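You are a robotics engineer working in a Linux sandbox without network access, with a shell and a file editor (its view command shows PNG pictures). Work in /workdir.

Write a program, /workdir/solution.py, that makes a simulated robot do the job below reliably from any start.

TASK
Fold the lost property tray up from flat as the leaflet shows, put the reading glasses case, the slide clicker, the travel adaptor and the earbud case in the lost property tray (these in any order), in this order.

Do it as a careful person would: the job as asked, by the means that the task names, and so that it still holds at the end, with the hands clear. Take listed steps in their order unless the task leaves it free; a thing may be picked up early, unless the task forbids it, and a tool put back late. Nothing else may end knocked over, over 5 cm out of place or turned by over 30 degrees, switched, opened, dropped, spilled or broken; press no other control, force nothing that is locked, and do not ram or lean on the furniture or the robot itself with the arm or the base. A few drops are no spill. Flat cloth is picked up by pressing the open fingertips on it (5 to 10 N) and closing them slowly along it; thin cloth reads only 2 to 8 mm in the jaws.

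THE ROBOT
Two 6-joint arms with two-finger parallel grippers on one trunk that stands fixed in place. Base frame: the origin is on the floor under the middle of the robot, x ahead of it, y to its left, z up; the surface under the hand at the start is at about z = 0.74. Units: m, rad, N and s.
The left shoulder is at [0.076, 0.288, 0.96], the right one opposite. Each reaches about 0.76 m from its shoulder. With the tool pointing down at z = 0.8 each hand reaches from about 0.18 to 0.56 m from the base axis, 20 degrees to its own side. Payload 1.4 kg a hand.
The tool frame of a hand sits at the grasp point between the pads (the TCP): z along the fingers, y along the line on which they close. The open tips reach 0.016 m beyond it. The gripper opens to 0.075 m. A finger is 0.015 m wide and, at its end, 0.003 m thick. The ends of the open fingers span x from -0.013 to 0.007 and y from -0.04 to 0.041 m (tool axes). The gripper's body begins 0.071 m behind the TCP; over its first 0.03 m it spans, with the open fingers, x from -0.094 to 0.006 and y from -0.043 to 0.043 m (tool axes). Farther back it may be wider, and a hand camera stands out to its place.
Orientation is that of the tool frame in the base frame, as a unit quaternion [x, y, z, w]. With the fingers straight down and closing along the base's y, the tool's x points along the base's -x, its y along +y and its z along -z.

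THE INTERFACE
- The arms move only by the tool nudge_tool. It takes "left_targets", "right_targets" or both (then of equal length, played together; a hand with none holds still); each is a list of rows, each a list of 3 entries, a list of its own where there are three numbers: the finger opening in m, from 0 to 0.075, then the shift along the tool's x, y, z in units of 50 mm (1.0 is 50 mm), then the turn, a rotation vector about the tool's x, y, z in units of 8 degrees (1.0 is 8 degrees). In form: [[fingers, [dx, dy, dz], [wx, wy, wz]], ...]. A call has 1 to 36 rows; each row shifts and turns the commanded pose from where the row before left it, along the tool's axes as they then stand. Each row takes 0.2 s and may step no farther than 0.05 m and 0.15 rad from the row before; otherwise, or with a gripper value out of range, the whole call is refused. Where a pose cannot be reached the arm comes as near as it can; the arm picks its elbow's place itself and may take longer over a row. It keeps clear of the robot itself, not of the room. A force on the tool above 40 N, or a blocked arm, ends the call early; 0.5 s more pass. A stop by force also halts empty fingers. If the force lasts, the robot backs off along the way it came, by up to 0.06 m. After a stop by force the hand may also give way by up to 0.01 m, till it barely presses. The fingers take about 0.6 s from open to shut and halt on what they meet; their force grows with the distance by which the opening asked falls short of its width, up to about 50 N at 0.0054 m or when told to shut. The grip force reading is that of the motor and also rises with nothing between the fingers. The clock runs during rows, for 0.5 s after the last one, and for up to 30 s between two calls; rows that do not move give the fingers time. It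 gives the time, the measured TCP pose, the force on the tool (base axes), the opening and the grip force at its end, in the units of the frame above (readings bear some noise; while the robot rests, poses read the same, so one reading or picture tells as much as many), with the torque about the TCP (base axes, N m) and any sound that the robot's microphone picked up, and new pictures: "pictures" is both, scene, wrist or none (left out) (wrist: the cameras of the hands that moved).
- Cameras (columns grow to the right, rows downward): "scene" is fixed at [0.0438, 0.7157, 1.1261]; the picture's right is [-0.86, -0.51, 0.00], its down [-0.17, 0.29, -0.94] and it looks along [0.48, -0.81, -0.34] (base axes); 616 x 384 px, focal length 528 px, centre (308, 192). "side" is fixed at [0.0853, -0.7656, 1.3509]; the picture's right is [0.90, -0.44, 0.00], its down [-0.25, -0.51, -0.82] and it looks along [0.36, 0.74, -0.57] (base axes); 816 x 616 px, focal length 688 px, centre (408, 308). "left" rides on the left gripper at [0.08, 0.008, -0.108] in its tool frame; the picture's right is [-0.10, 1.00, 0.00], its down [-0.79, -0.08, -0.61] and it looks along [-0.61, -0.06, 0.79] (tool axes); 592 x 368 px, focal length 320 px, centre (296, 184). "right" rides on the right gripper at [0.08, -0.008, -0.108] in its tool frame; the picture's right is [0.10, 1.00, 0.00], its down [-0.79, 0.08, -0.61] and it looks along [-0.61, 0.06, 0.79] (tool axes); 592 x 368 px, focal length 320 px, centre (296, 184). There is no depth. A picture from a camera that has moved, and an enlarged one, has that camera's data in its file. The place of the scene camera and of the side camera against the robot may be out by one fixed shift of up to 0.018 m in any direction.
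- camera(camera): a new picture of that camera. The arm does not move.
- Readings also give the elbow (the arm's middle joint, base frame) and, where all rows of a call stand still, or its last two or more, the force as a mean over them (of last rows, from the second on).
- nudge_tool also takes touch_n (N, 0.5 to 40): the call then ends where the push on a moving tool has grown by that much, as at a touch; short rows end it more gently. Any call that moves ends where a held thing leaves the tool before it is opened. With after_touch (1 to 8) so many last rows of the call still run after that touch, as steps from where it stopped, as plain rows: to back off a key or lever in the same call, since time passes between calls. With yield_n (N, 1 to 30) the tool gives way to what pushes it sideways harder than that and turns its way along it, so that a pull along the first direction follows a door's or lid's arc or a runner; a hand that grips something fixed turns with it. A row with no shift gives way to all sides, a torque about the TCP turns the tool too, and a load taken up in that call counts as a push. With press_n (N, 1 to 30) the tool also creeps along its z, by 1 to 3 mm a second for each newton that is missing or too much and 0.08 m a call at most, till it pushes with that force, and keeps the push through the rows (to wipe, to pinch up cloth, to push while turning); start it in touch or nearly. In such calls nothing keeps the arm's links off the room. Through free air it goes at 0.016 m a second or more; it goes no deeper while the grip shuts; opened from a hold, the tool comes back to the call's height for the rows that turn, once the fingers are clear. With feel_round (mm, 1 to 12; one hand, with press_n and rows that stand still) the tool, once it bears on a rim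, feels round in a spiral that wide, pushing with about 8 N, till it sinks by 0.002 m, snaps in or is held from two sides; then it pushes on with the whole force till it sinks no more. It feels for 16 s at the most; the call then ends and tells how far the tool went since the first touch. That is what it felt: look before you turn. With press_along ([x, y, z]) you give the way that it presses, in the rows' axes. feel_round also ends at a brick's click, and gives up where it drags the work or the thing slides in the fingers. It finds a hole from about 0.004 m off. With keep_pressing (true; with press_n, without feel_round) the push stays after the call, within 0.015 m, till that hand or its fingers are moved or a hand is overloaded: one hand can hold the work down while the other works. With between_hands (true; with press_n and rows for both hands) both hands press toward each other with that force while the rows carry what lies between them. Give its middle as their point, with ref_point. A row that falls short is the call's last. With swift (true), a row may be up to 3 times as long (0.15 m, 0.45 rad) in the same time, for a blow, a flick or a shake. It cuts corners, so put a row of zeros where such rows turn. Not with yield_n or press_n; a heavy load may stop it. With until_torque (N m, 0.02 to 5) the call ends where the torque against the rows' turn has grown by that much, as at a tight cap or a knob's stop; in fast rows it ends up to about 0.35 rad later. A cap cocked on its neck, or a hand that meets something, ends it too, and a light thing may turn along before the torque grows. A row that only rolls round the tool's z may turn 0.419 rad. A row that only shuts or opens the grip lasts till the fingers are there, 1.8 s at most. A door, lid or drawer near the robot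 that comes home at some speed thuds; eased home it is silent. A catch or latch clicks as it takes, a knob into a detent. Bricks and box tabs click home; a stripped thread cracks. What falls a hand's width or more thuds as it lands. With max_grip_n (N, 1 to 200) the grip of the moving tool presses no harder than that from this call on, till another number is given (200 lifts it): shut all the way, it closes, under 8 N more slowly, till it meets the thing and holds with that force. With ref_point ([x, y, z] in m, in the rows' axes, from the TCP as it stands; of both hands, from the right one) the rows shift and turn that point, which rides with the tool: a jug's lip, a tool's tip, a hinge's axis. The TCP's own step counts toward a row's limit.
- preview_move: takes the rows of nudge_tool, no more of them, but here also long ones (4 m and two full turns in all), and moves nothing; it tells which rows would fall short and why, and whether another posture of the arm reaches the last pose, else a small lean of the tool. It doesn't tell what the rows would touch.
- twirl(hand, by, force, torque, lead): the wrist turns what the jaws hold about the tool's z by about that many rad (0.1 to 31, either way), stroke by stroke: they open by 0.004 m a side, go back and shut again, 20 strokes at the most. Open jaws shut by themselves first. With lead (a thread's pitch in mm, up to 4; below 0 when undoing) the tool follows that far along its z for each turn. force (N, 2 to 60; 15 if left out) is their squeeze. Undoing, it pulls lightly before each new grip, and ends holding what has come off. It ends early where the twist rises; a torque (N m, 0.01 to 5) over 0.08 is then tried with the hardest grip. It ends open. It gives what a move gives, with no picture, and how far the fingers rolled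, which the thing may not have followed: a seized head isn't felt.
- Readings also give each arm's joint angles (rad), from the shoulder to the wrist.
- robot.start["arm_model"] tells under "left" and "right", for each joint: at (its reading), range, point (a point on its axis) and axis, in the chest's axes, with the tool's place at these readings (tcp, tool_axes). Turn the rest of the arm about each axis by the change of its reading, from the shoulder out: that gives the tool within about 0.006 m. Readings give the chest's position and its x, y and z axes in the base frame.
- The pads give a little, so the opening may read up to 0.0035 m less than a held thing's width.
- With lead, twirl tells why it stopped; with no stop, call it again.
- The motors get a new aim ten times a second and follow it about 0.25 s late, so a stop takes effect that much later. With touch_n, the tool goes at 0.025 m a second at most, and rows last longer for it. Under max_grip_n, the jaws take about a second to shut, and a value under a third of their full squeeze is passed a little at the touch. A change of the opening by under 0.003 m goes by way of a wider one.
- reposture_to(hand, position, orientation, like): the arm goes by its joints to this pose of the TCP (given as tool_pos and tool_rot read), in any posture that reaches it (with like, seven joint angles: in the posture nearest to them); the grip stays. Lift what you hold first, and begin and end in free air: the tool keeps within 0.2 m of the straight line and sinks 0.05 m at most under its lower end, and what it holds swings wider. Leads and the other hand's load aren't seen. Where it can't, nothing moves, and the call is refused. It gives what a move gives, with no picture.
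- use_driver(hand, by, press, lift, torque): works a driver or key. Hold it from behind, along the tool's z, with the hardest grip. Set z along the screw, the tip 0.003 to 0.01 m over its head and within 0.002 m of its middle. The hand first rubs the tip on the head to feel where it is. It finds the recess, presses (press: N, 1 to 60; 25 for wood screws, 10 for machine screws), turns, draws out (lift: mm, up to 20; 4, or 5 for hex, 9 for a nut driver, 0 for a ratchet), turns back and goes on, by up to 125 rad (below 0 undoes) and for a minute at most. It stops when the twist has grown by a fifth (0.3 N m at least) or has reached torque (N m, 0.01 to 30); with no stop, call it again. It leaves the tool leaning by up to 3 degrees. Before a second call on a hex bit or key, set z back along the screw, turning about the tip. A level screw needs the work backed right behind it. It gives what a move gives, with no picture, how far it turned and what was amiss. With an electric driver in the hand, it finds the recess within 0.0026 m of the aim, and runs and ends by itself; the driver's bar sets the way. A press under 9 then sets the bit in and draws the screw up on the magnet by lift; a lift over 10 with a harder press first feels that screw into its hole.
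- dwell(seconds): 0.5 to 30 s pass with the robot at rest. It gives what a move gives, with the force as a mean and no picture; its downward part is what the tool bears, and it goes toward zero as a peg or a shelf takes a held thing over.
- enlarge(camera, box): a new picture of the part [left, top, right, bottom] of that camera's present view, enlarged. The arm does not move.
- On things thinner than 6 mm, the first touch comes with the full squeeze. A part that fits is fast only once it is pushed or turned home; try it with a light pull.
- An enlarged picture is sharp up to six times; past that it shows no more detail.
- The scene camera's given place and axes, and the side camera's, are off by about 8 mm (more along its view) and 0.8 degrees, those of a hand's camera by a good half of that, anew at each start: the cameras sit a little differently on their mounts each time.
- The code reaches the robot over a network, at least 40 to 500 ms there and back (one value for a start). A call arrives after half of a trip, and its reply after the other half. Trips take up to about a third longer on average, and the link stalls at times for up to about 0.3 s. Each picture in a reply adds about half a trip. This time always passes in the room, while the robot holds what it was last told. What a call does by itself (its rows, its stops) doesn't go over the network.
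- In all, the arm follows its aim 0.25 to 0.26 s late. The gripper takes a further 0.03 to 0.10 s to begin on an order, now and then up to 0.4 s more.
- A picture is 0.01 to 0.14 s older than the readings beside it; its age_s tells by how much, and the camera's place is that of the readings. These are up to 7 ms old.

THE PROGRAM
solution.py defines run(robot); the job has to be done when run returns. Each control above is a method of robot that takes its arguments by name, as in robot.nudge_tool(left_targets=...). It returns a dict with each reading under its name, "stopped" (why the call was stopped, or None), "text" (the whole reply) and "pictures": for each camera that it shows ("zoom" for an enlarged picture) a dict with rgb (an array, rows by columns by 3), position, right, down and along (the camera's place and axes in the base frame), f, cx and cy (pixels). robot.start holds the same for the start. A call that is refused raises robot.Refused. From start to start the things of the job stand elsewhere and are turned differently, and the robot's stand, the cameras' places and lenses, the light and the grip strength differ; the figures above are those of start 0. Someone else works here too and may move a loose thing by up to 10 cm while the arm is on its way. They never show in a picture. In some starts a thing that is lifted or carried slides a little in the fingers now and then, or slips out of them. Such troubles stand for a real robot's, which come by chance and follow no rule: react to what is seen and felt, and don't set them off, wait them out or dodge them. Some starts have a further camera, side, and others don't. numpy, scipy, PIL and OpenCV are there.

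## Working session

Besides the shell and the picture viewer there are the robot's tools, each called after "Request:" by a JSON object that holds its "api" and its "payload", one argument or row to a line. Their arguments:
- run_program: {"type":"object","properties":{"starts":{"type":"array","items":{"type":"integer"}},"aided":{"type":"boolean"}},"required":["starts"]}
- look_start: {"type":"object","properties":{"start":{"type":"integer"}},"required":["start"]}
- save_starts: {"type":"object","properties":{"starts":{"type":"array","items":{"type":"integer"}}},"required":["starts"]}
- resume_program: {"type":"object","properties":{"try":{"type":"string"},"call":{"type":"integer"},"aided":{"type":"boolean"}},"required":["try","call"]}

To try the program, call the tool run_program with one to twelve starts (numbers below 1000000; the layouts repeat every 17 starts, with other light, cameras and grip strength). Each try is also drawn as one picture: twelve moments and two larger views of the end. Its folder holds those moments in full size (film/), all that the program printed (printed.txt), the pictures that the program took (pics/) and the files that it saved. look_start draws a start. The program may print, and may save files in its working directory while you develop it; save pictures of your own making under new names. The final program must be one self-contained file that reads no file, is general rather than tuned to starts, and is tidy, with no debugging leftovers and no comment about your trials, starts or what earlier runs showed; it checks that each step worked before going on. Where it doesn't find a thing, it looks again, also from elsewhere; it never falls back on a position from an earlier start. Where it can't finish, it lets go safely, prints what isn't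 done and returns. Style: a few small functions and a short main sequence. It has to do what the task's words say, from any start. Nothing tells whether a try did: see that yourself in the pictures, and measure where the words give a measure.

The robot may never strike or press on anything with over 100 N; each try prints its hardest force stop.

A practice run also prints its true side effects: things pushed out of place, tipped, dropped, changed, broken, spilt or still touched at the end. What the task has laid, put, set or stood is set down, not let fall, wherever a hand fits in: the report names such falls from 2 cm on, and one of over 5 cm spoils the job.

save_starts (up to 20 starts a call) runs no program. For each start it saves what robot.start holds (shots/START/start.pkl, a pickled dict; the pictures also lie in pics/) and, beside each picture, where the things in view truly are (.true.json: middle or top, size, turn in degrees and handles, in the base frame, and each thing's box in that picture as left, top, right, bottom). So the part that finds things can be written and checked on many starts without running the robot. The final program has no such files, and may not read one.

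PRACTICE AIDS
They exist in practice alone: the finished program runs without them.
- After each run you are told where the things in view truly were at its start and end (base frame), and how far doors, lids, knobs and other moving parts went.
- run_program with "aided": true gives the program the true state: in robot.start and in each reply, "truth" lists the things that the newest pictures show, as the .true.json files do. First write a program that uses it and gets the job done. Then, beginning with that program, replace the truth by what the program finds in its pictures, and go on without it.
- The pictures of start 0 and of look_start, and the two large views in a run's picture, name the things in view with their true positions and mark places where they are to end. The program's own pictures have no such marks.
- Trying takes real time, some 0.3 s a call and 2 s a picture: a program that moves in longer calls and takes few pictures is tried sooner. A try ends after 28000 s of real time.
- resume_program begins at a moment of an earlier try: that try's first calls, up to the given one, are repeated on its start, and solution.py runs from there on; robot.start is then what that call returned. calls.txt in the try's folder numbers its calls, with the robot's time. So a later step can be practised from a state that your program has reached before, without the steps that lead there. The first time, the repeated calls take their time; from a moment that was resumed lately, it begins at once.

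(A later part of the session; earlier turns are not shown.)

View /workdir/dev/m1.png

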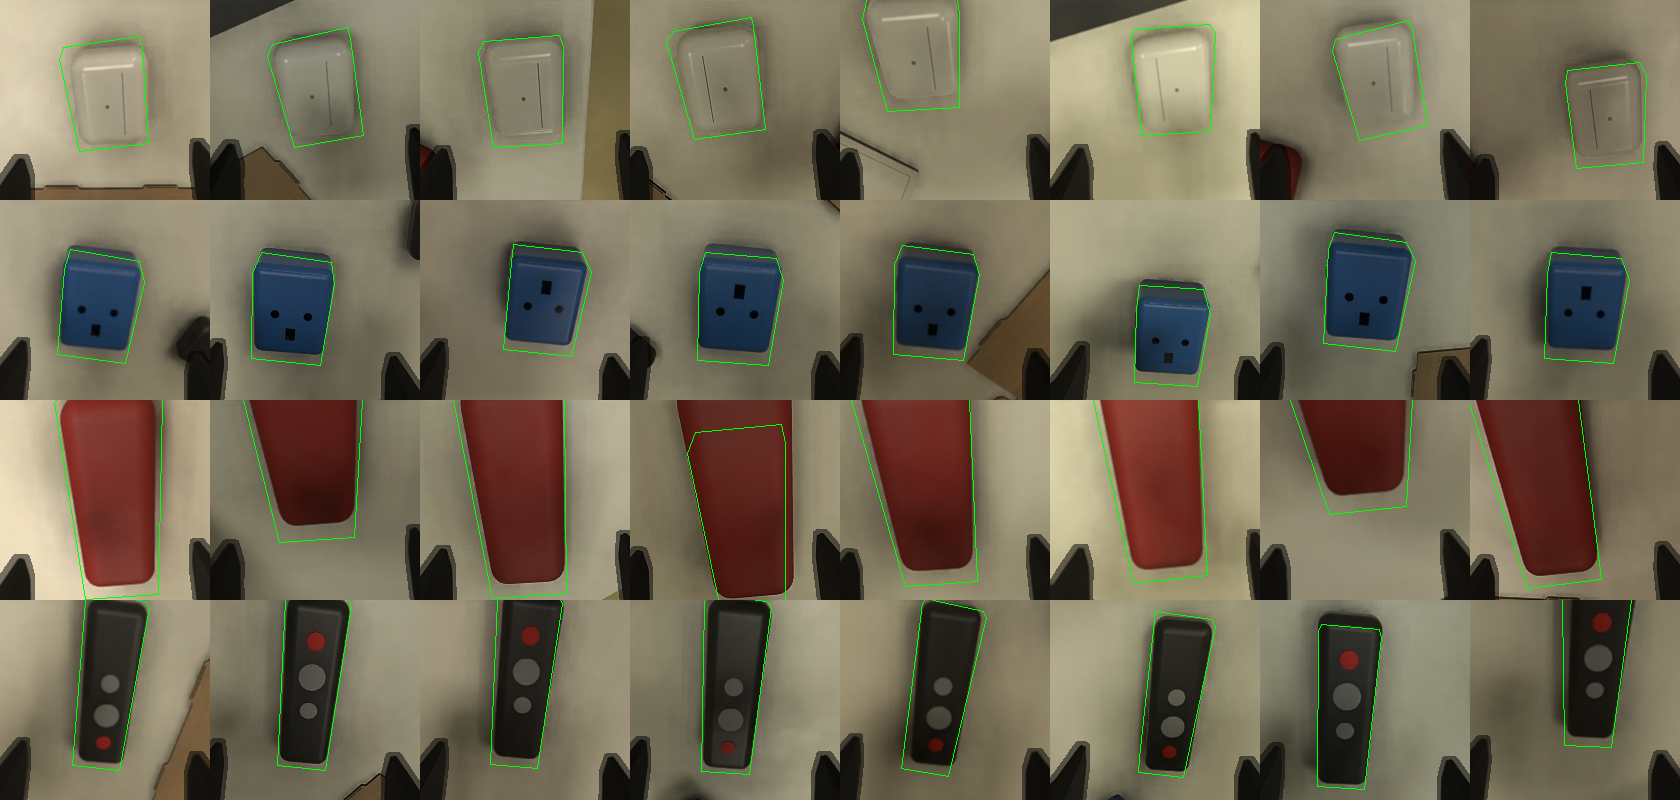

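```bash
cd /workdir; ls; ls dev; wc -l dev/*.py; cat dev/b.sh; cat dev/l.sh
```

```text
dev
pics
runs
shots
solution.py
start0
b.sh
cal1.py
cal2.py
calout.pkl
col.py
core.py
dbg.py
dims.py
dry.py
e1.py
e10.py
e11.py
e12.py
e13.py
e14.py
e15.py
e16.py
e17.py
e18.py
e19.py
e2.py
e20.py
e21.py
e22.py
e23.py
e24.py
e25.py
e26.py
e27.py
e28.py
e29.py
e3.py
e30.py
e31.py
e32.py
e33.py
e34.py
e35.py
e36.py
e37.py
e38.py
e39.py
e4.py
e40.py
e41.py
e42.py
e43.py
e44.py
e45.py
e46.py
e47.py
e48.py
e49.py
e5.py
e50.py
e6.py
e7.py
e8.py
e9.py
ends.py
flap.py
fold.py
item.py
kin.py
l.sh
lib0.py
m1.png
mont.py
pair.py
push.py
reach.py
rect.py
summ.py
sv.py
t1.py
t10.py
t11.py
t12.py
t13.py
t14.py
t2.py
t3.py
t4.py
t5.py
t6.py
t7.py
t8.py
t9.py
tips.py
top.py
trk.py
tt.py
vis.py
    14 dev/cal1.py
    35 dev/cal2.py
    24 dev/col.py
   220 dev/core.py
    63 dev/dbg.py
    14 dev/dims.py
    39 dev/dry.py
    24 dev/e1.py
    36 dev/e10.py
    23 dev/e11.py
    28 dev/e12.py
    37 dev/e13.py
    31 dev/e14.py
    25 dev/e15.py
    45 dev/e16.py
    86 dev/e17.py
    20 dev/e18.py
   111 dev/e19.py
    20 dev/e2.py
     7 dev/e20.py
    13 dev/e21.py
    35 dev/e22.py
    27 dev/e23.py
    27 dev/e24.py
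    20 dev/e25.py
    21 dev/e26.py
    23 dev/e27.py
     8 dev/e28.py
     9 dev/e29.py
    13 dev/e3.py
     9 dev/e30.py
    25 dev/e31.py
     6 dev/e32.py
    27 dev/e33.py
    21 dev/e34.py
    34 dev/e35.py
    20 dev/e36.py
    10 dev/e37.py
    28 dev/e38.py
    22 dev/e39.py
    18 dev/e4.py
     8 dev/e40.py
     9 dev/e41.py
    10 dev/e42.py
    14 dev/e43.py
     4 dev/e44.py
    10 dev/e45.py
     7 dev/e46.py
     8 dev/e47.py
    14 dev/e48.py
     9 dev/e49.py
    17 dev/e5.py
    23 dev/e50.py
    15 dev/e6.py
    18 dev/e7.py
    28 dev/e8.py
    29 dev/e9.py
    51 dev/ends.py
   107 dev/flap.py
   289 dev/fold.py
    33 dev/item.py
    23 dev/kin.py
    67 dev/lib0.py
    16 dev/mont.py
    14 dev/pair.py
    11 dev/push.py
    13 dev/reach.py
    10 dev/rect.py
    10 dev/summ.py
     5 dev/sv.py
    11 dev/t1.py
    12 dev/t10.py
    14 dev/t11.py
    18 dev/t12.py
     9 dev/t13.py
    13 dev/t14.py
    36 dev/t2.py
    28 dev/t3.py
    20 dev/t4.py
     9 dev/t5.py
     8 dev/t6.py
     9 dev/t7.py
     5 dev/t8.py
    18 dev/t9.py
    44 dev/tips.py
    16 dev/top.py
    22 dev/trk.py
    15 dev/tt.py
   125 dev/vis.py
  2622 total
#!/bin/bash
cd /workdir; cat dev/vis.py dev/core.py dev/trk.py dev/dbg.py dev/fold.py dev/$1.py > solution.py; shift
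for s in "$@"; do python3 dev/dry.py $s 2>&1 | tail -8 | cut -c1-200; done
#!/bin/bash
cd /workdir; R=$(ls -d runs/* | tail -1); [ -n "$3" ] && R=$(ls -d runs/*_start$3 | tail -1); echo $R; cut -c1-${W:-220} $R/log.txt; tail -5 $R/printed.txt; rm -f dev/m1.png; ls $R/z*.png >/dev/null 2>&1 && python3 dev/mont.py dev/m1.png ${1:-4} ${2:-400} $R/z*.png
```

```bash
cd /workdir; cat dev/vis.py dev/core.py
```

```text
import numpy as np, cv2
from scipy.spatial.transform import Rotation as Rot
from scipy.ndimage import map_coordinates
def rv(v): return cv2.Rodrigues(np.array(v,float))[0]
def Rz(a): return rv([0,0,np.radians(a)])
TABLE=0.74; HALF=0.0015
def tray_panels():
    """name: (parent, hinge point, hinge axis, outline); flat blank, x across, y along, in m"""
    P={'floor':(None,(0,0),(0,0,1),[(76.5,-123.3),(76.5,123.3),(-76.5,123.3),(-76.5,-123.3)])}
    for a in(1,-1):
        P['wall',a]=('floor',(76.5*a,0),(0,-a,0),[(76.5*a,-120),(129.3*a,-120),(129.3*a,120),(76.5*a,120)])
        P['outer',a]=('floor',(0,123.3*a),(a,0,0),[(77.5,123.3*a),(77.5,176.3*a),(-77.5,176.3*a),(-77.5,123.3*a)])
        P['top',a]=(('outer',a),(0,176.3*a),(a,0,0),[(73.5,176.3*a),(73.3,183*a),(-73.3,183*a),(-73.5,176.3*a)])
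        P['inner',a]=(('top',a),(0,183*a),(a,0,0),[(x,y*a) for x,y in[(73.3,183),(70.2,233),(55,233),(54,236),(28,236),(27,233),(-27,233),(-28,236),(-54,236),(-55,233),(-70.2,233),(-73.3,183)]])
        for b in(1,-1):
            P['ear',a,b]=(('wall',a),(0,119.9*b),(b,0,0),[(x*a,y*b) for x,y in[(79.5,120),(127.5,120),(123.7,167),(111,191.3),(82.8,191.3),(79.5,188)]])
    out={}
    for k,(par,h,ax,poly) in P.items():
        poly=np.array(poly)/1000
        if cv2.contourArea(poly.astype(np.float32),True)<0: poly=poly[::-1]
        out[k]=(par,np.array([h[0]/1000,h[1]/1000,0]),np.array(ax,float),np.c_[poly,np.zeros(len(poly))])
    return out
PANELS=tray_panels(); NAMES=list(PANELS)
def edge_samples(step=0.005):
    S=[]
    for i,k in enumerate(NAMES):
        poly=PANELS[k][3]
        for p,q in zip(poly,np.roll(poly,-1,0)):
            L=np.linalg.norm(q-p); n=int(L/step); t=(q-p)/L
            for s in(np.arange(n)+.5)/max(n,1): S.append([i,*(p+s*(q-p)),*t,t[1],-t[0],0])
    S+=[[0,0.0402*a,0.1165*b,0,1,0,0,0,1,0] for a in(1,-1) for b in(1,-1)]
    S=np.array(S); return S[:,0].astype(int),S[:,1:4],S[:,4:7],S[:,7:10]
SI,SP,ST,SN=edge_samples()
def frames(pose,ang):
    F={'floor':(Rz(pose[2]),np.array([pose[0],pose[1],TABLE+HALF]))}
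    for k in NAMES[1:]:
        par,h,ax,_=PANELS[k]; R,t=F[par]; r=rv(ax*np.radians(ang.get(k,0)))
        F[k]=(R@r,t+R@(h-r@h))
    return np.array([F[k][0] for k in NAMES]),np.array([F[k][1] for k in NAMES])
def cam_of(pic): return np.array(pic['position']),np.array([pic['right'],pic['down'],pic['along']]).T
def proj(pic,cam,P):
    d=(P-cam[0])@cam[1]; z=np.maximum(d[...,2:],0.01)
    return d[...,:2]/z*pic['f']+[pic['cx']-.5,pic['cy']-.5]
def tints(rgb):
    im=cv2.GaussianBlur(rgb.astype(np.float32),(0,0),0.7)+3; L=np.log(im)
    return L[...,0]-L[...,1],L[...,1]-L[...,2],im.max(2)
def card_tint(rgb):
    rg,gb,v=tints(rgb); w=(v>90)&(rg+gb<0.42)&(rg+gb>0.05)
    return np.array([0.16,0.22])+((np.median(rg[w]),np.median(gb[w])) if w.sum()>2000 else (0.05,0.2))
def classify(pic):
    if 'cls' not in pic:
        known=getattr(pic.get('arm'),'tint',None); rg,gb,v=tints(pic['rgb']); t=card_tint(pic['rgb']) if known is None else known
        rg,gb=rg-t[0],gb-t[1]; low=-0.08 if known is None else -0.05
        card=(rg>low)&(rg<0.18)&(rg+gb>-0.18)&(gb>-0.14)&(v>42); back=~card&(rg<low)&(v>62)
        if known is not None: back=(back|(v<42))&~pic['arm'].blind
        pic['cls']=card,back,np.log(pic['rgb'].astype(np.float32).sum(2)+30),rg
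    return pic['cls']
def cover(pic,cam,Rs,ts,first=0):
    H,W=pic['rgb'].shape[:2]; m=np.zeros((H,W),np.uint8)
    for k,R,t in list(zip(NAMES,Rs,ts))[first:]:
        for s in(-HALF,0,HALF):
            cv2.fillPoly(m,[np.clip(proj(pic,cam,(PANELS[k][3]+[0,0,s])@R.T+t)*16,-3e5,3e5).round().astype(np.int32)],1,shift=4)
    return m
def points(Rs,ts,idx,side): return np.einsum('nij,nj->ni',Rs[SI[idx]],SP[idx]+side[:,None]*[0,0,HALF])+ts[SI[idx]]
def match(pic,cam,Rs,ts,reach):
    """silhouette samples of the model and where the picture has them"""
    card,table,lum,_=classify(pic); H,W=card.shape; idx=np.arange(len(SI)); one=np.ones(len(SI))
    a,b=proj(pic,cam,points(Rs,ts,idx,one)),proj(pic,cam,points(Rs,ts,idx,-one))
    P=points(Rs,ts,idx,0*one); m=proj(pic,cam,P)
    t=proj(pic,cam,P+0.002*np.einsum('nij,nj->ni',Rs[SI],ST))-m; o=proj(pic,cam,P+0.002*np.einsum('nij,nj->ni',Rs[SI],SN))-m
    n=np.c_[t[:,1],-t[:,0]]/(np.linalg.norm(t,axis=1)[:,None]+1e-9); n*=np.sign((n*o).sum(1))[:,None]
    side=np.sign(((a-b)*n).sum(1)); uv=np.where(side[:,None]>0,a,b)
    ok=(uv>2).all(1)&(uv[:,0]<W-3)&(uv[:,1]<H-3)&(((P-cam[0])@cam[1])[:,2]>0.04)
    cov=cover(pic,cam,Rs,ts)
    for d in(2.5,5): ok&=map_coordinates(cov,(uv+d*n).T[::-1],order=0)==0
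    idx,uv,n,side=idx[ok],uv[ok],n[ok],side[ok]
    w=max(3,reach//3); s=np.arange(-reach-w-3,reach+w+3); g=(uv[:,None]+s[None,:,None]*n[:,None]).transpose(2,0,1)[::-1]
    C,T=[np.cumsum(map_coordinates(x.astype(np.float32),g,order=0),1) for x in(card,table)]
    j=np.arange(w+3,len(s)-w-3)
    inn=(C[:,j-2]-C[:,j-2-w])/w; out=(T[:,j+w]-T[:,j])/w
    sc=np.minimum(inn,out)+0.2*(inn+out)-0.25*(T[:,j]-T[:,j-2])/2-0.15*np.abs(s[j])/reach
    best=sc.argmax(1); r=np.arange(len(idx)); good=np.minimum(inn,out)[r,best]>0.6
    fine=s[j[best]][:,None]+np.arange(-3,3.6,0.5)
    Lp=map_coordinates(lum,(uv[:,None]+fine[...,None]*n[:,None]).transpose(2,0,1)[::-1],order=1,mode='nearest')
    gr=np.maximum(np.diff(Lp,axis=1)*np.sign(Lp[:,-1:]-Lp[:,:1]+0.1),0)**3+1e-12; d=(gr*(fine[:,1:]-0.25)).sum(1)/gr.sum(1)
    found=[idx[good],side[good],(uv+d[:,None]*n)[good],n[good]]
    return (*map(np.concatenate,zip(found,*slots(pic,cam,Rs,ts,reach))),len(idx))
def slots(pic,cam,Rs,ts,reach):
    """where the picture has the floor's slots"""
    card,back,_,rg=classify(pic); H,W=card.shape; hidden=cover(pic,cam,Rs,ts,1); r=min(reach+2,20)
    for i in range(len(SI)-4,len(SI)):
        box=lambda x,y:proj(pic,cam,(SP[i]+np.array([(x,y,HALF),(-x,y,HALF),(-x,-y,HALF),(x,-y,HALF)]))@Rs[0].T+ts[0])
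        inner,outer=box(0.0157,0.0022),box(0.021,0.0045); lo=np.floor(outer.min(0)).astype(int); hi=np.ceil(outer.max(0)).astype(int)+1; mid=inner.mean(0)
        if (lo<r).any() or (hi>[W-r,H-r]).any() or map_coordinates(hidden,inner.T[::-1],order=0).any(): continue
        masks=[cv2.resize(cv2.fillPoly(np.zeros(4*(hi-lo)[::-1],np.float32),[((q-lo+0.375)*4).round().astype(np.int32)],1),None,fx=0.25,fy=0.25,interpolation=cv2.INTER_AREA) for q in(inner,outer)]
        if masks[0].sum()<20: continue
        ring=masks[1]-masks[0]; part=np.s_[lo[1]-r:hi[1]+r,lo[0]-r:hi[0]+r]
        score=cv2.matchTemplate(np.clip(-rg[part],0,0.16).astype(np.float32),masks[0]/masks[0].sum()-ring/ring.sum(),cv2.TM_CCORR)
        score*=cv2.matchTemplate(card[part].astype(np.float32),ring/ring.sum(),cv2.TM_CCORR)>0.6
        if score.max()<0.04: continue
        w=np.maximum(score-0.85*score.max(),0); at=mid-r+[(w*k).sum()/w.sum() for k in np.indices(w.shape)[::-1]]
        yield np.full(8,i),np.ones(8),np.tile(at,(8,1)),np.tile(np.eye(2),(4,1))
def fit(pics,model,x0,sigma,reaches=(40,25,12,6,4),mean=None,extra=lambda x:np.zeros(0)):
    """model(x) -> (Rs, ts, cams)"""
    x=np.array(x0,float); mean=x.copy() if mean is None else mean; sigma=np.array(sigma,float)
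    for reach in reaches:
        Rs,ts,cams=model(x); M=[match(p,c,Rs,ts,reach) for p,c in zip(pics,cams)]
        def res(x):
            Rs,ts,cams=model(x)
            return np.concatenate([((proj(p,c,points(Rs,ts,m[0],m[1]))-m[2])*m[3]).sum(1) for p,c,m in zip(pics,cams,M)])
        r=res(x); Jm=np.array([(res(x+0.01*sigma*e)-r)/0.01 for e in np.eye(len(x))]).T
        re=extra(x); Je=np.array([(extra(x+0.01*sigma*e)-re)/0.01 for e in np.eye(len(x))]).T
        d=np.zeros(len(x)); k=max(0.8,reach/6)
        for it in range(8):
            e=r+Jm@d; w=1/(1+(e/(k*(3 if it<2 else 1)))**2)/(2*k)**2
            A=Jm.T@(w[:,None]*Jm)+Je.T@Je+np.eye(len(x)); d=-np.linalg.solve(A,Jm.T@(w*r)+Je.T@re+(x-mean)/sigma)
        x=x+d*sigma
    e=res(x); return x,dict(n=len(e),inl=int((np.abs(e)<1.5).sum()),tot=sum(m[4] for m in M),rms=float(np.median(np.abs(e))) if len(e) else 9,sd=np.sqrt(np.diag(np.linalg.inv(A)))*sigma,M=M,A=A)
def draw(pic,cam,Rs,ts,M=None):
    im=np.clip(pic['rgb'][...,::-1]*1.3,0,255).astype(np.uint8).copy()
    for k,R,t in zip(NAMES,Rs,ts):
        cv2.polylines(im,[np.clip(proj(pic,cam,PANELS[k][3]@R.T+t)*16,-3e5,3e5).round().astype(np.int32)],True,(0,255,0),1,cv2.LINE_AA,shift=4)
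    if M is not None:
        for p in M[2]: cv2.circle(im,tuple(p.round().astype(int)),1,(0,0,255),-1)
    return im
DOWN=np.diag([-1.,1,-1]); JOINTS=[0,1,3,4,5,6]
SAG=np.radians([0,0.1,0.05,0.75,1.0,0]); LAG=np.radians([0.14,0.28,0.15,0.25,0.18,0.24])
def turn(axis,a):
    x,y,z=axis; K=np.array([[0,-z,y],[z,0,-x],[-y,x,0]]); return np.eye(3)+np.sin(a)*K+(1-np.cos(a))*K@K
def rotvec(R): return Rot.from_matrix(R).as_rotvec()
def tool(yaw=0,tx=0,ty=0):
    """fingers down, camera looking along yaw, then leant so that the fingers point tx, ty degrees along x, y"""
    return rv(np.radians([ty,-tx,0]))@Rz(yaw)@DOWN
KP=np.array([76,76,76,10.5,10.5,11.]); FLEX=np.radians([0.1,0.1,0.05,0.75,1.0,0.5]); NOLOAD=np.zeros(6)
class Unreachable(Exception): pass
class Arm:
    def __init__(s,name,start):
        m=start['arm_model'][name]; s.name=name; s.side=1 if name=='left' else -1
        chest=np.array(start['chest position'])
        s.at=np.array(m['at'])[JOINTS]; s.lo,s.hi=np.array(m['range'])[JOINTS].T
        s.pts=np.array(m['point'])[JOINTS]+chest; ax=np.array(m['axis'])[JOINTS]; s.ax=ax/np.linalg.norm(ax,axis=1)[:,None]
        s.tcp=np.array(m['tcp'])+chest; s.axes=Rot.from_matrix(np.array(m['tool_axes']).T).as_matrix()
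        s.err=np.zeros(12); s.read(start); s.gap=min(0.075,s.width); s.sync()
    def fk(s,q):
        R,t,P,A=np.eye(3),np.zeros(3),[],[]
        for p,a,d in zip(s.pts,s.ax,q-s.at):
            P.append(R@p+t); A.append(R@a); r=turn(a,d); t=t+R@(p-r@p); R=R@r
        return R@s.tcp+t,R@s.axes,np.array(P),np.array(A)
    def ik(s,p,R,q):
        for _ in range(30):
            a,B,P,A=s.fk(q); e=np.r_[p-a,0.2*rotvec(R@B.T)]
            if e@e<1e-10: return q
            Jm=np.vstack([np.cross(A,a-P).T,0.2*A.T]); d=np.linalg.solve(Jm.T@Jm+1e-5*np.eye(6),Jm.T@e)
            q=q+d*min(1,0.4/np.abs(d).max())
        return None
    def sag(s,q):
        p,R,P,A=s.fk(q); tau=np.zeros(6)
        for c,m,j in(((P[1]+P[2])/2,1.4,2),((P[2]+P[3])/2,1.0,3),(P[4],0.8,4),(p+R@[-0.044,0,-0.11],0.9,6)):
            tau[:j]+=(A[:j]*np.cross(c-P[:j],[0,0,-9.8*m])).sum(1)
        return SAG*tau
    def read(s,r):
        n=s.name; s.seen=np.array(r[n+'_tool_pos']),Rot.from_quat(r[n+'_tool_rot']).as_matrix()
        q=np.array(r[n+'_joint angles'])[JOINTS]; k=s.ik(*s.seen,q); s.q=q if k is None else k
        s.width=r[n+'_finger_gap']; s.force=np.array(r[n+'_wrist_force'])
    def true(s):
        return s.fk(s.q+s.sag(s.q)+s.err[:6]-FLEX*KP*(s.qc+s.trim-s.q)*s.load.any())[:2]
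    def sync(s): s.cmd=s.seen; s.qc=s.q; s.trim=np.zeros(6); s.load=NOLOAD; s.goal=s.true()
    def torques(s,q,load):
        p,R,P,A=s.fk(q); return np.cross(A,p-P)@load[:3]+A@load[3:]
    def fine(s,path):
        """the joint path in steps that fit a row"""
        out,last,pose=[],s.qc,s.cmd
        for q,gap in path:
            for n in range(1,99):
                Q=[last+(q-last)*i/n for i in range(1,n+1)]; F=[pose]+[s.fk(k+s.trim) for k in Q]
                if all(np.linalg.norm(a[0]-b[0])<0.045 and np.linalg.norm(rotvec(a[1].T@b[1]))<0.14 for a,b in zip(F,F[1:])): break
            out+=[(k,gap) for k in Q]; last,pose=q,F[-1]
        return out
    def joints(s,p,R,q=None,margin=0.02,load=NOLOAD):
        q=s.ik(p,R,s.qc if q is None else q)
        if q is None: return None
        q=q-s.err[:6]-s.sag(q)+(1/KP+FLEX)*s.torques(q,load)
        return q if (q>s.lo+margin).all() and (q<s.hi-margin).all() else None
    def nearest(s,p,R,q,load=NOLOAD):
        """the joints that come nearest to a pose out of reach"""
        lo,hi=s.lo+0.06,s.hi-0.06; q=np.clip(q+s.err[:6]+s.sag(q),lo,hi)
        for _ in range(40):
            a,B,P,A=s.fk(q); e=np.r_[p-a,0.06*rotvec(R@B.T)]; J=np.vstack([np.cross(A,a-P).T,0.06*A.T]); pull=J.T@e
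            J[:,((q<=lo)&(pull<0))|((q>=hi)&(pull>0))]=0; q=np.clip(q+np.linalg.solve(J.T@J+3e-4*np.eye(6),J.T@e),lo,hi)
        if np.linalg.norm(e)>0.025: raise Unreachable(f'the {s.name} hand cannot reach {np.round(p,3)}')
        print('NEAR',where(),(e*1e3).round()) if np.linalg.norm(e)>0.004 else 0
        return np.clip(q-s.err[:6]-s.sag(q)+(1/KP+FLEX)*s.torques(q,load),s.lo+0.02,s.hi-0.02)
def between(a,b,f): return a[0]+f*(b[0]-a[0]),rv(f*rotvec(b[1]@a[1].T))@a[1]
STIFF=[]
class Rig:
    def __init__(s,robot):
        s.robot=robot; s.r=robot.start; s.left,s.right=s.arms=[Arm(n,robot.start) for n in('left','right')]
        s.pose=None; s.stops=s.clicks=0; s.ang={}; s.truth={}; s.note(s.r)
    def note(s,r):
        for t in r.get('truth',[]): s.truth[t['name'].replace('lost property tray','').strip() or 'tray']=t
    def W(s,x,y,z): return np.array([s.pose[0],s.pose[1],TABLE])+Rz(s.pose[2])@[x,y,z]
    def local(s,p): return Rz(-s.pose[2])@(p-[s.pose[0],s.pose[1],TABLE])
    def at(s,x,y,z,R,gap=None,off=(0,0,0.016),push=(0,0,0),twist=(0,0,0)):
        T=Rz(s.pose[2]); R=T@R; F=T@push; return s.W(x,y,z)-R@off,R,gap,np.r_[F,T@twist+np.cross(R@off,F)]
    def path(s,arm,ways,step,ang):
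        a,g,q,la,out=arm.goal,arm.gap,arm.qc,arm.load,[]
        for w in ways:
            b=(a[0] if w[0] is None else np.array(w[0],float),a[1] if w[1] is None else w[1]); gg=g if w[2] is None else w[2]
            lb=w[3] if len(w)>3 else NOLOAD
            n=max(1,int(np.ceil(max(np.linalg.norm(lb-la)/3.5,np.linalg.norm(lb[3:]-la[3:])/0.4,np.linalg.norm(b[0]-a[0])/step,np.linalg.norm(rotvec(b[1]@a[1].T))/ang))))
            for i in range(1,n+1):
                aim,load=between(a,b,i/n),la+(lb-la)*i/n; k=arm.joints(*aim,q,load=load); q=arm.nearest(*aim,q,load) if k is None else k
                out.append((q,gg))
            a,g,la=b,gg,lb
        return out,(a,la)
    def play(s,paths,hold=0,**kw):
        paths={a:a.fine(p) for a,p in paths.items()}; n=max(map(len,paths.values()))+hold; rows={}
        for arm,path in paths.items():
            rows[arm]=[]
            for q,g in path+path[-1:]*(n-len(path)):
                p,R=arm.cmd; arm.cmd=arm.fk(q+arm.trim)[:2]; arm.qc=q; arm.gap=g
                rows[arm].append([float(np.clip(g,0,0.075)),(R.T@(arm.cmd[0]-p)/0.05).round(6).tolist(),(rotvec(R.T@arm.cmd[1])/np.radians(8)).round(6).tolist()])
        pics=kw.pop('pictures','none')
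        for i in range(0,n,36):
            before=[a.force.round().astype(int).tolist() for a in s.arms]; q0={a:a.q for a in s.arms}
            s.r=s.robot.nudge_tool(**{a.name+'_targets':r[i:i+36] for a,r in rows.items()},pictures=pics if i+36>=n else 'none',**kw); s.note(s.r)
            for a in s.arms: a.read(s.r); STIFF.append(np.r_[a.qc+a.trim-a.q,a.torques(a.q,np.r_[a.force,s.r[a.name+'_wrist_torque']])])
            short=[k for k in s.r if 'out of reach' in k or 'short' in k]
            if 'heard' in s.r: print('SOUND',s.r['heard']); s.clicks+=str(s.r['heard']).count('click')
            if s.r['stopped'] or short:
                print('STOP',(s.r['stopped'] or '').split('): ')[-1][:22],where(),before,(s.r['stopped'] or '')[:0]+s.r['text'][s.r['text'].find('row'):][:12],*[s.r[k].split(':')[1][:34] for k in short])
                if 'blocked (hand' in (s.r['stopped'] or ''):
                    w=s.r['stopped'].split(); a=s.left if 'left' in w[4] else s.right; k=paths[a][min(i+int(w[3])-1,len(paths[a])-1)][0] if a in paths else a.qc; A,B=a.fk(k),a.fk(q0[a])
                    print('  LAG',round(np.linalg.norm(A[0]-B[0])*1e3),np.degrees(np.linalg.norm(rotvec(A[1].T@B[1]))).round(1),np.degrees(k-q0[a]).round())
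                for a in s.arms: a.sync()
                s.stops+=1
                return False
        return True
    def go(s,plans,step=0.03,ang=0.11,**kw):
        paths={}; goals={}
        for arm,w in plans.items(): paths[arm],goals[arm]=s.path(arm,[w] if isinstance(w,tuple) else w,step,ang)
        for arm in goals: arm.goal,arm.load=goals[arm]
        return s.play(paths,**kw)
    def swing(s,plans,**kw):
        """by the joints, through free air"""
        paths={}
        for arm,(p,R,g,*_) in plans.items():
            q=arm.joints(p,R)
            if q is None: q=arm.nearest(p,R,arm.qc)
            arm.trim=np.zeros(6); arm.load=NOLOAD; g=arm.gap if g is None else g
            paths[arm]=[(q,g)]; arm.goal=np.array(p,float),R
        return s.play(paths,**kw)
    def settle(s,arms,tol=0.001,tries=3):
        for _ in range(tries):
            todo=[a for a in arms if np.linalg.norm(a.fk(a.q)[0]-a.fk(a.qc)[0])>tol]
            if not todo: break
            for a in todo: a.trim=np.clip(a.trim+a.qc-a.q,-0.012,0.012)
            s.play({a:[(a.qc,a.gap)] for a in todo})
    def shot(s,arm):
        r=s.r if arm.name in s.r.get('pictures',{}) else s.robot.camera(camera=arm.name); s.note(r)
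        pic=r['pictures'][arm.name]; pic.update(arm=arm,q=arm.q,gap=arm.width,sag=arm.sag(arm.q),tool=arm.fk(arm.q)[:2]); return pic
def hand_cam(pic,err,slack=np.zeros(6)):
    """the true tool pose and camera pose of a hand's picture"""
    p0,R0=pic['tool']; c,C=cam_of(pic); p,R=pic['arm'].fk(pic['q']+pic['sag']+err[:6]+slack)[:2]
    return (p,R),(p+R@(R0.T@(c-p0)+err[6:9]),R@rv(err[9:])@R0.T@C)
def find_tip(rgb,uv,w=45):
    x0,y0=int(uv[0]-w),int(uv[1]-w); v=rgb[y0:y0+2*w+15,x0:x0+2*w].max(2).astype(np.float32)
    v=cv2.resize(v,None,fx=3,fy=3,interpolation=cv2.INTER_LINEAR)
    n,lab=cv2.connectedComponents((v<62).astype(np.uint8)); low=lab[-1][lab[-1]>0]
    if not len(low): return None
    ys,xs=np.nonzero(lab==np.bincount(low).argmax()); top=ys.min()
    if top<9 or top>len(v)-30 or np.ptp(xs[ys<top+24])>45: return None
    cx=int(xs[ys<top+9].mean()); col=v[top-9:top+15,cx]; mid=(col[0]+col[-1])/2
    y=top-9+np.interp(-mid,-np.minimum.accumulate(col),np.arange(24))
    return np.array([x0+(xs[(ys>y+3)&(ys<y+9)].mean()-1)/3,y0+(y-1)/3])
def tip_marks(pics):
    out=[]
    for sg in(1,-1):
        P=np.array([0.0055,sg*(pics[0]['gap']/2+0.0015),0.0155]); p,R=pics[0]['tool']
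        T=find_tip(np.percentile([k['rgb'] for k in pics],65,axis=0),proj(pics[0],cam_of(pics[0]),p+R@P))
        if T is not None and np.isfinite(T).all(): out.append((P,T))
    return out
def coarse_blank(pics,ang={},cams=None):
    cell=0.005; X,Y=np.meshgrid(np.arange(0,0.95,cell),np.arange(-0.65,0.65,cell),indexing='ij')
    Rs,ts=frames(np.zeros(3),ang); polys=[PANELS[k][3]@R.T+t for k,R,t in zip(NAMES,Rs,ts)]
    P=np.stack([X,Y,0*X+np.vstack(polys)[:,2].mean()*0.6+0.4*TABLE],-1); vote=np.zeros(X.shape,np.float32)
    for pic in pics:
        card,table=classify(pic)[:2]; cam=hand_cam(pic,pic['err'])[1] if 'err' in pic else cam_of(pic); uv=proj(pic,cam,P).astype(np.float32)
        vote+=cv2.remap(card.astype(np.float32)-table,uv[...,0],uv[...,1],cv2.INTER_LINEAR)*((P-cam[0])@cam[1][:,2]>0.05)
    best=(-1e9,)
    for psi in range(-90,90,2):
        m=np.zeros((121,121),np.uint8)
        for k in polys: cv2.fillPoly(m,[((k@Rz(psi).T)[:,1::-1]/cell+60).round().astype(np.int32)],1)
        t=2*m.astype(np.float32)-cv2.dilate(m,np.ones((13,13),np.uint8))
        _,v,_,(j,i)=cv2.minMaxLoc(cv2.filter2D(vote,-1,t,borderType=cv2.BORDER_CONSTANT)); best=max(best,(v,X[i,j],Y[i,j],psi))
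    return np.array(best[1:],float)
ERR_SD=np.r_[.008,.015,.015,.05,.035,.035,[.005]*3,[.009]*3]; SLACK_SD=np.radians([.15,.1,.1,.3,.3,.25])
def calibrate(g,pics):
    marks={a:tip_marks([p for p in pics if p['arm'] is a]) for a in g.arms}
    def part(x,p): i=3+12*g.arms.index(p['arm']); return x[i:i+12]
    def model(x):
        return (*frames(x[:3],{}),[hand_cam(p,part(x,p),x[27+6*i:33+6*i] if len(x)>27 else 0)[1] for i,p in enumerate(pics)])
    def extra(x):
        out=[]
        for a in g.arms:
            p=next(k for k in pics if k['arm'] is a); (t,R),cam=hand_cam(p,part(x,p))
            out+=[(proj(p,cam,t+R@P)-uv)/0.7 for P,uv in marks[a]]
        return np.concatenate(out+[[]])
    sd=np.r_[.02,.02,4,ERR_SD,ERR_SD]; x0=np.r_[g.pose,np.zeros(24)]
    x,info=fit(pics,model,x0,sd,(45,45,30,20,12),extra=extra)
    pad=np.zeros(6*len(pics))
    x,info=fit(pics,model,np.r_[x,pad],np.r_[sd,np.tile(SLACK_SD,len(pics))],(8,4),np.r_[x0,pad],extra)
    g.pose=x[:3]
    for i,a in enumerate(g.arms): a.err=x[3+12*i:15+12*i]; a.goal=a.true()
    print('CAL',g.pose,info['inl'],info['tot'],round(info['rms'],2),[len(m) for m in marks.values()])
    learn_looks(g.arms,pics,*model(x))
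def learn_looks(arms,pics,Rs,ts,cams):
    """the card's tint in each hand's camera, and the part of its picture that the open gripper fills"""
    for a in arms:
        mine=[(p,c) for p,c in zip(pics,cams) if p['arm'] is a]
        a.tint=np.median(np.concatenate([np.dstack(tints(p['rgb'])[:2])[(cover(p,c,Rs,ts)>0)&classify(p)[0]] for p,c in mine]),axis=0)
        a.blind=gripper_mask([p for p,_ in mine])
def gripper_mask(pics):
    v=np.max([tints(p['rgb'])[2] for p in pics],axis=0); lab=cv2.connectedComponents((v<0.55*np.median(v[:100])).astype(np.uint8))[1]
    return cv2.dilate((np.isin(lab,lab[-1])&(lab>0)).astype(np.uint8),np.ones((9,9),np.uint8))>0
def view(arm,target,dist,yaw,lean):
    """tool pose whose camera, lean degrees off straight down, has target in the clear part of its picture"""
    R=Rz(yaw)@rv([0,np.radians(20-lean),0])@DOWN
    return np.array(target)-R@(np.array([0.08,0,-0.108])+dist*np.array([-np.sin(0.35),0,np.cos(0.35)])),R,0.075
def home(arm): return np.array([0.27,0.3*arm.side,0.96]),DOWN,0.075
def reachable_view(arm,target,dist,yaw,leans):
    for d in(dist,dist-0.03,dist-0.06):
        for lean in leans:
            v=view(arm,target,d,yaw,lean)
            if v[0][2]>TABLE+0.1 and v[0][0]>0.17 and arm.joints(*v[:2],arm.at,0.08) is not None: return v
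def survey(g):
    g.pose=coarse_blank(list(g.robot.start['pictures'].values()))
    g.swing({a:home(a) for a in g.arms}); pics=[]
    for a in g.arms:
        for x,y,dist,yaw in((0,0.13,0.34,-5),(0,0.05,0.33,-45),(0,0.1,0.3,-85),(-0.03,0.17,0.26,-45),(0.04,0.17,0.26,10)):
            v=reachable_view(a,g.W(x,y*a.side,0),dist,yaw*a.side,(10,20,30,40,50))
            if v: g.swing({a:v},hold=2,pictures='wrist'); pics.append(g.shot(a))
        g.swing({a:home(a)})
    g.calpics=pics
    return calibrate(g,pics)
```

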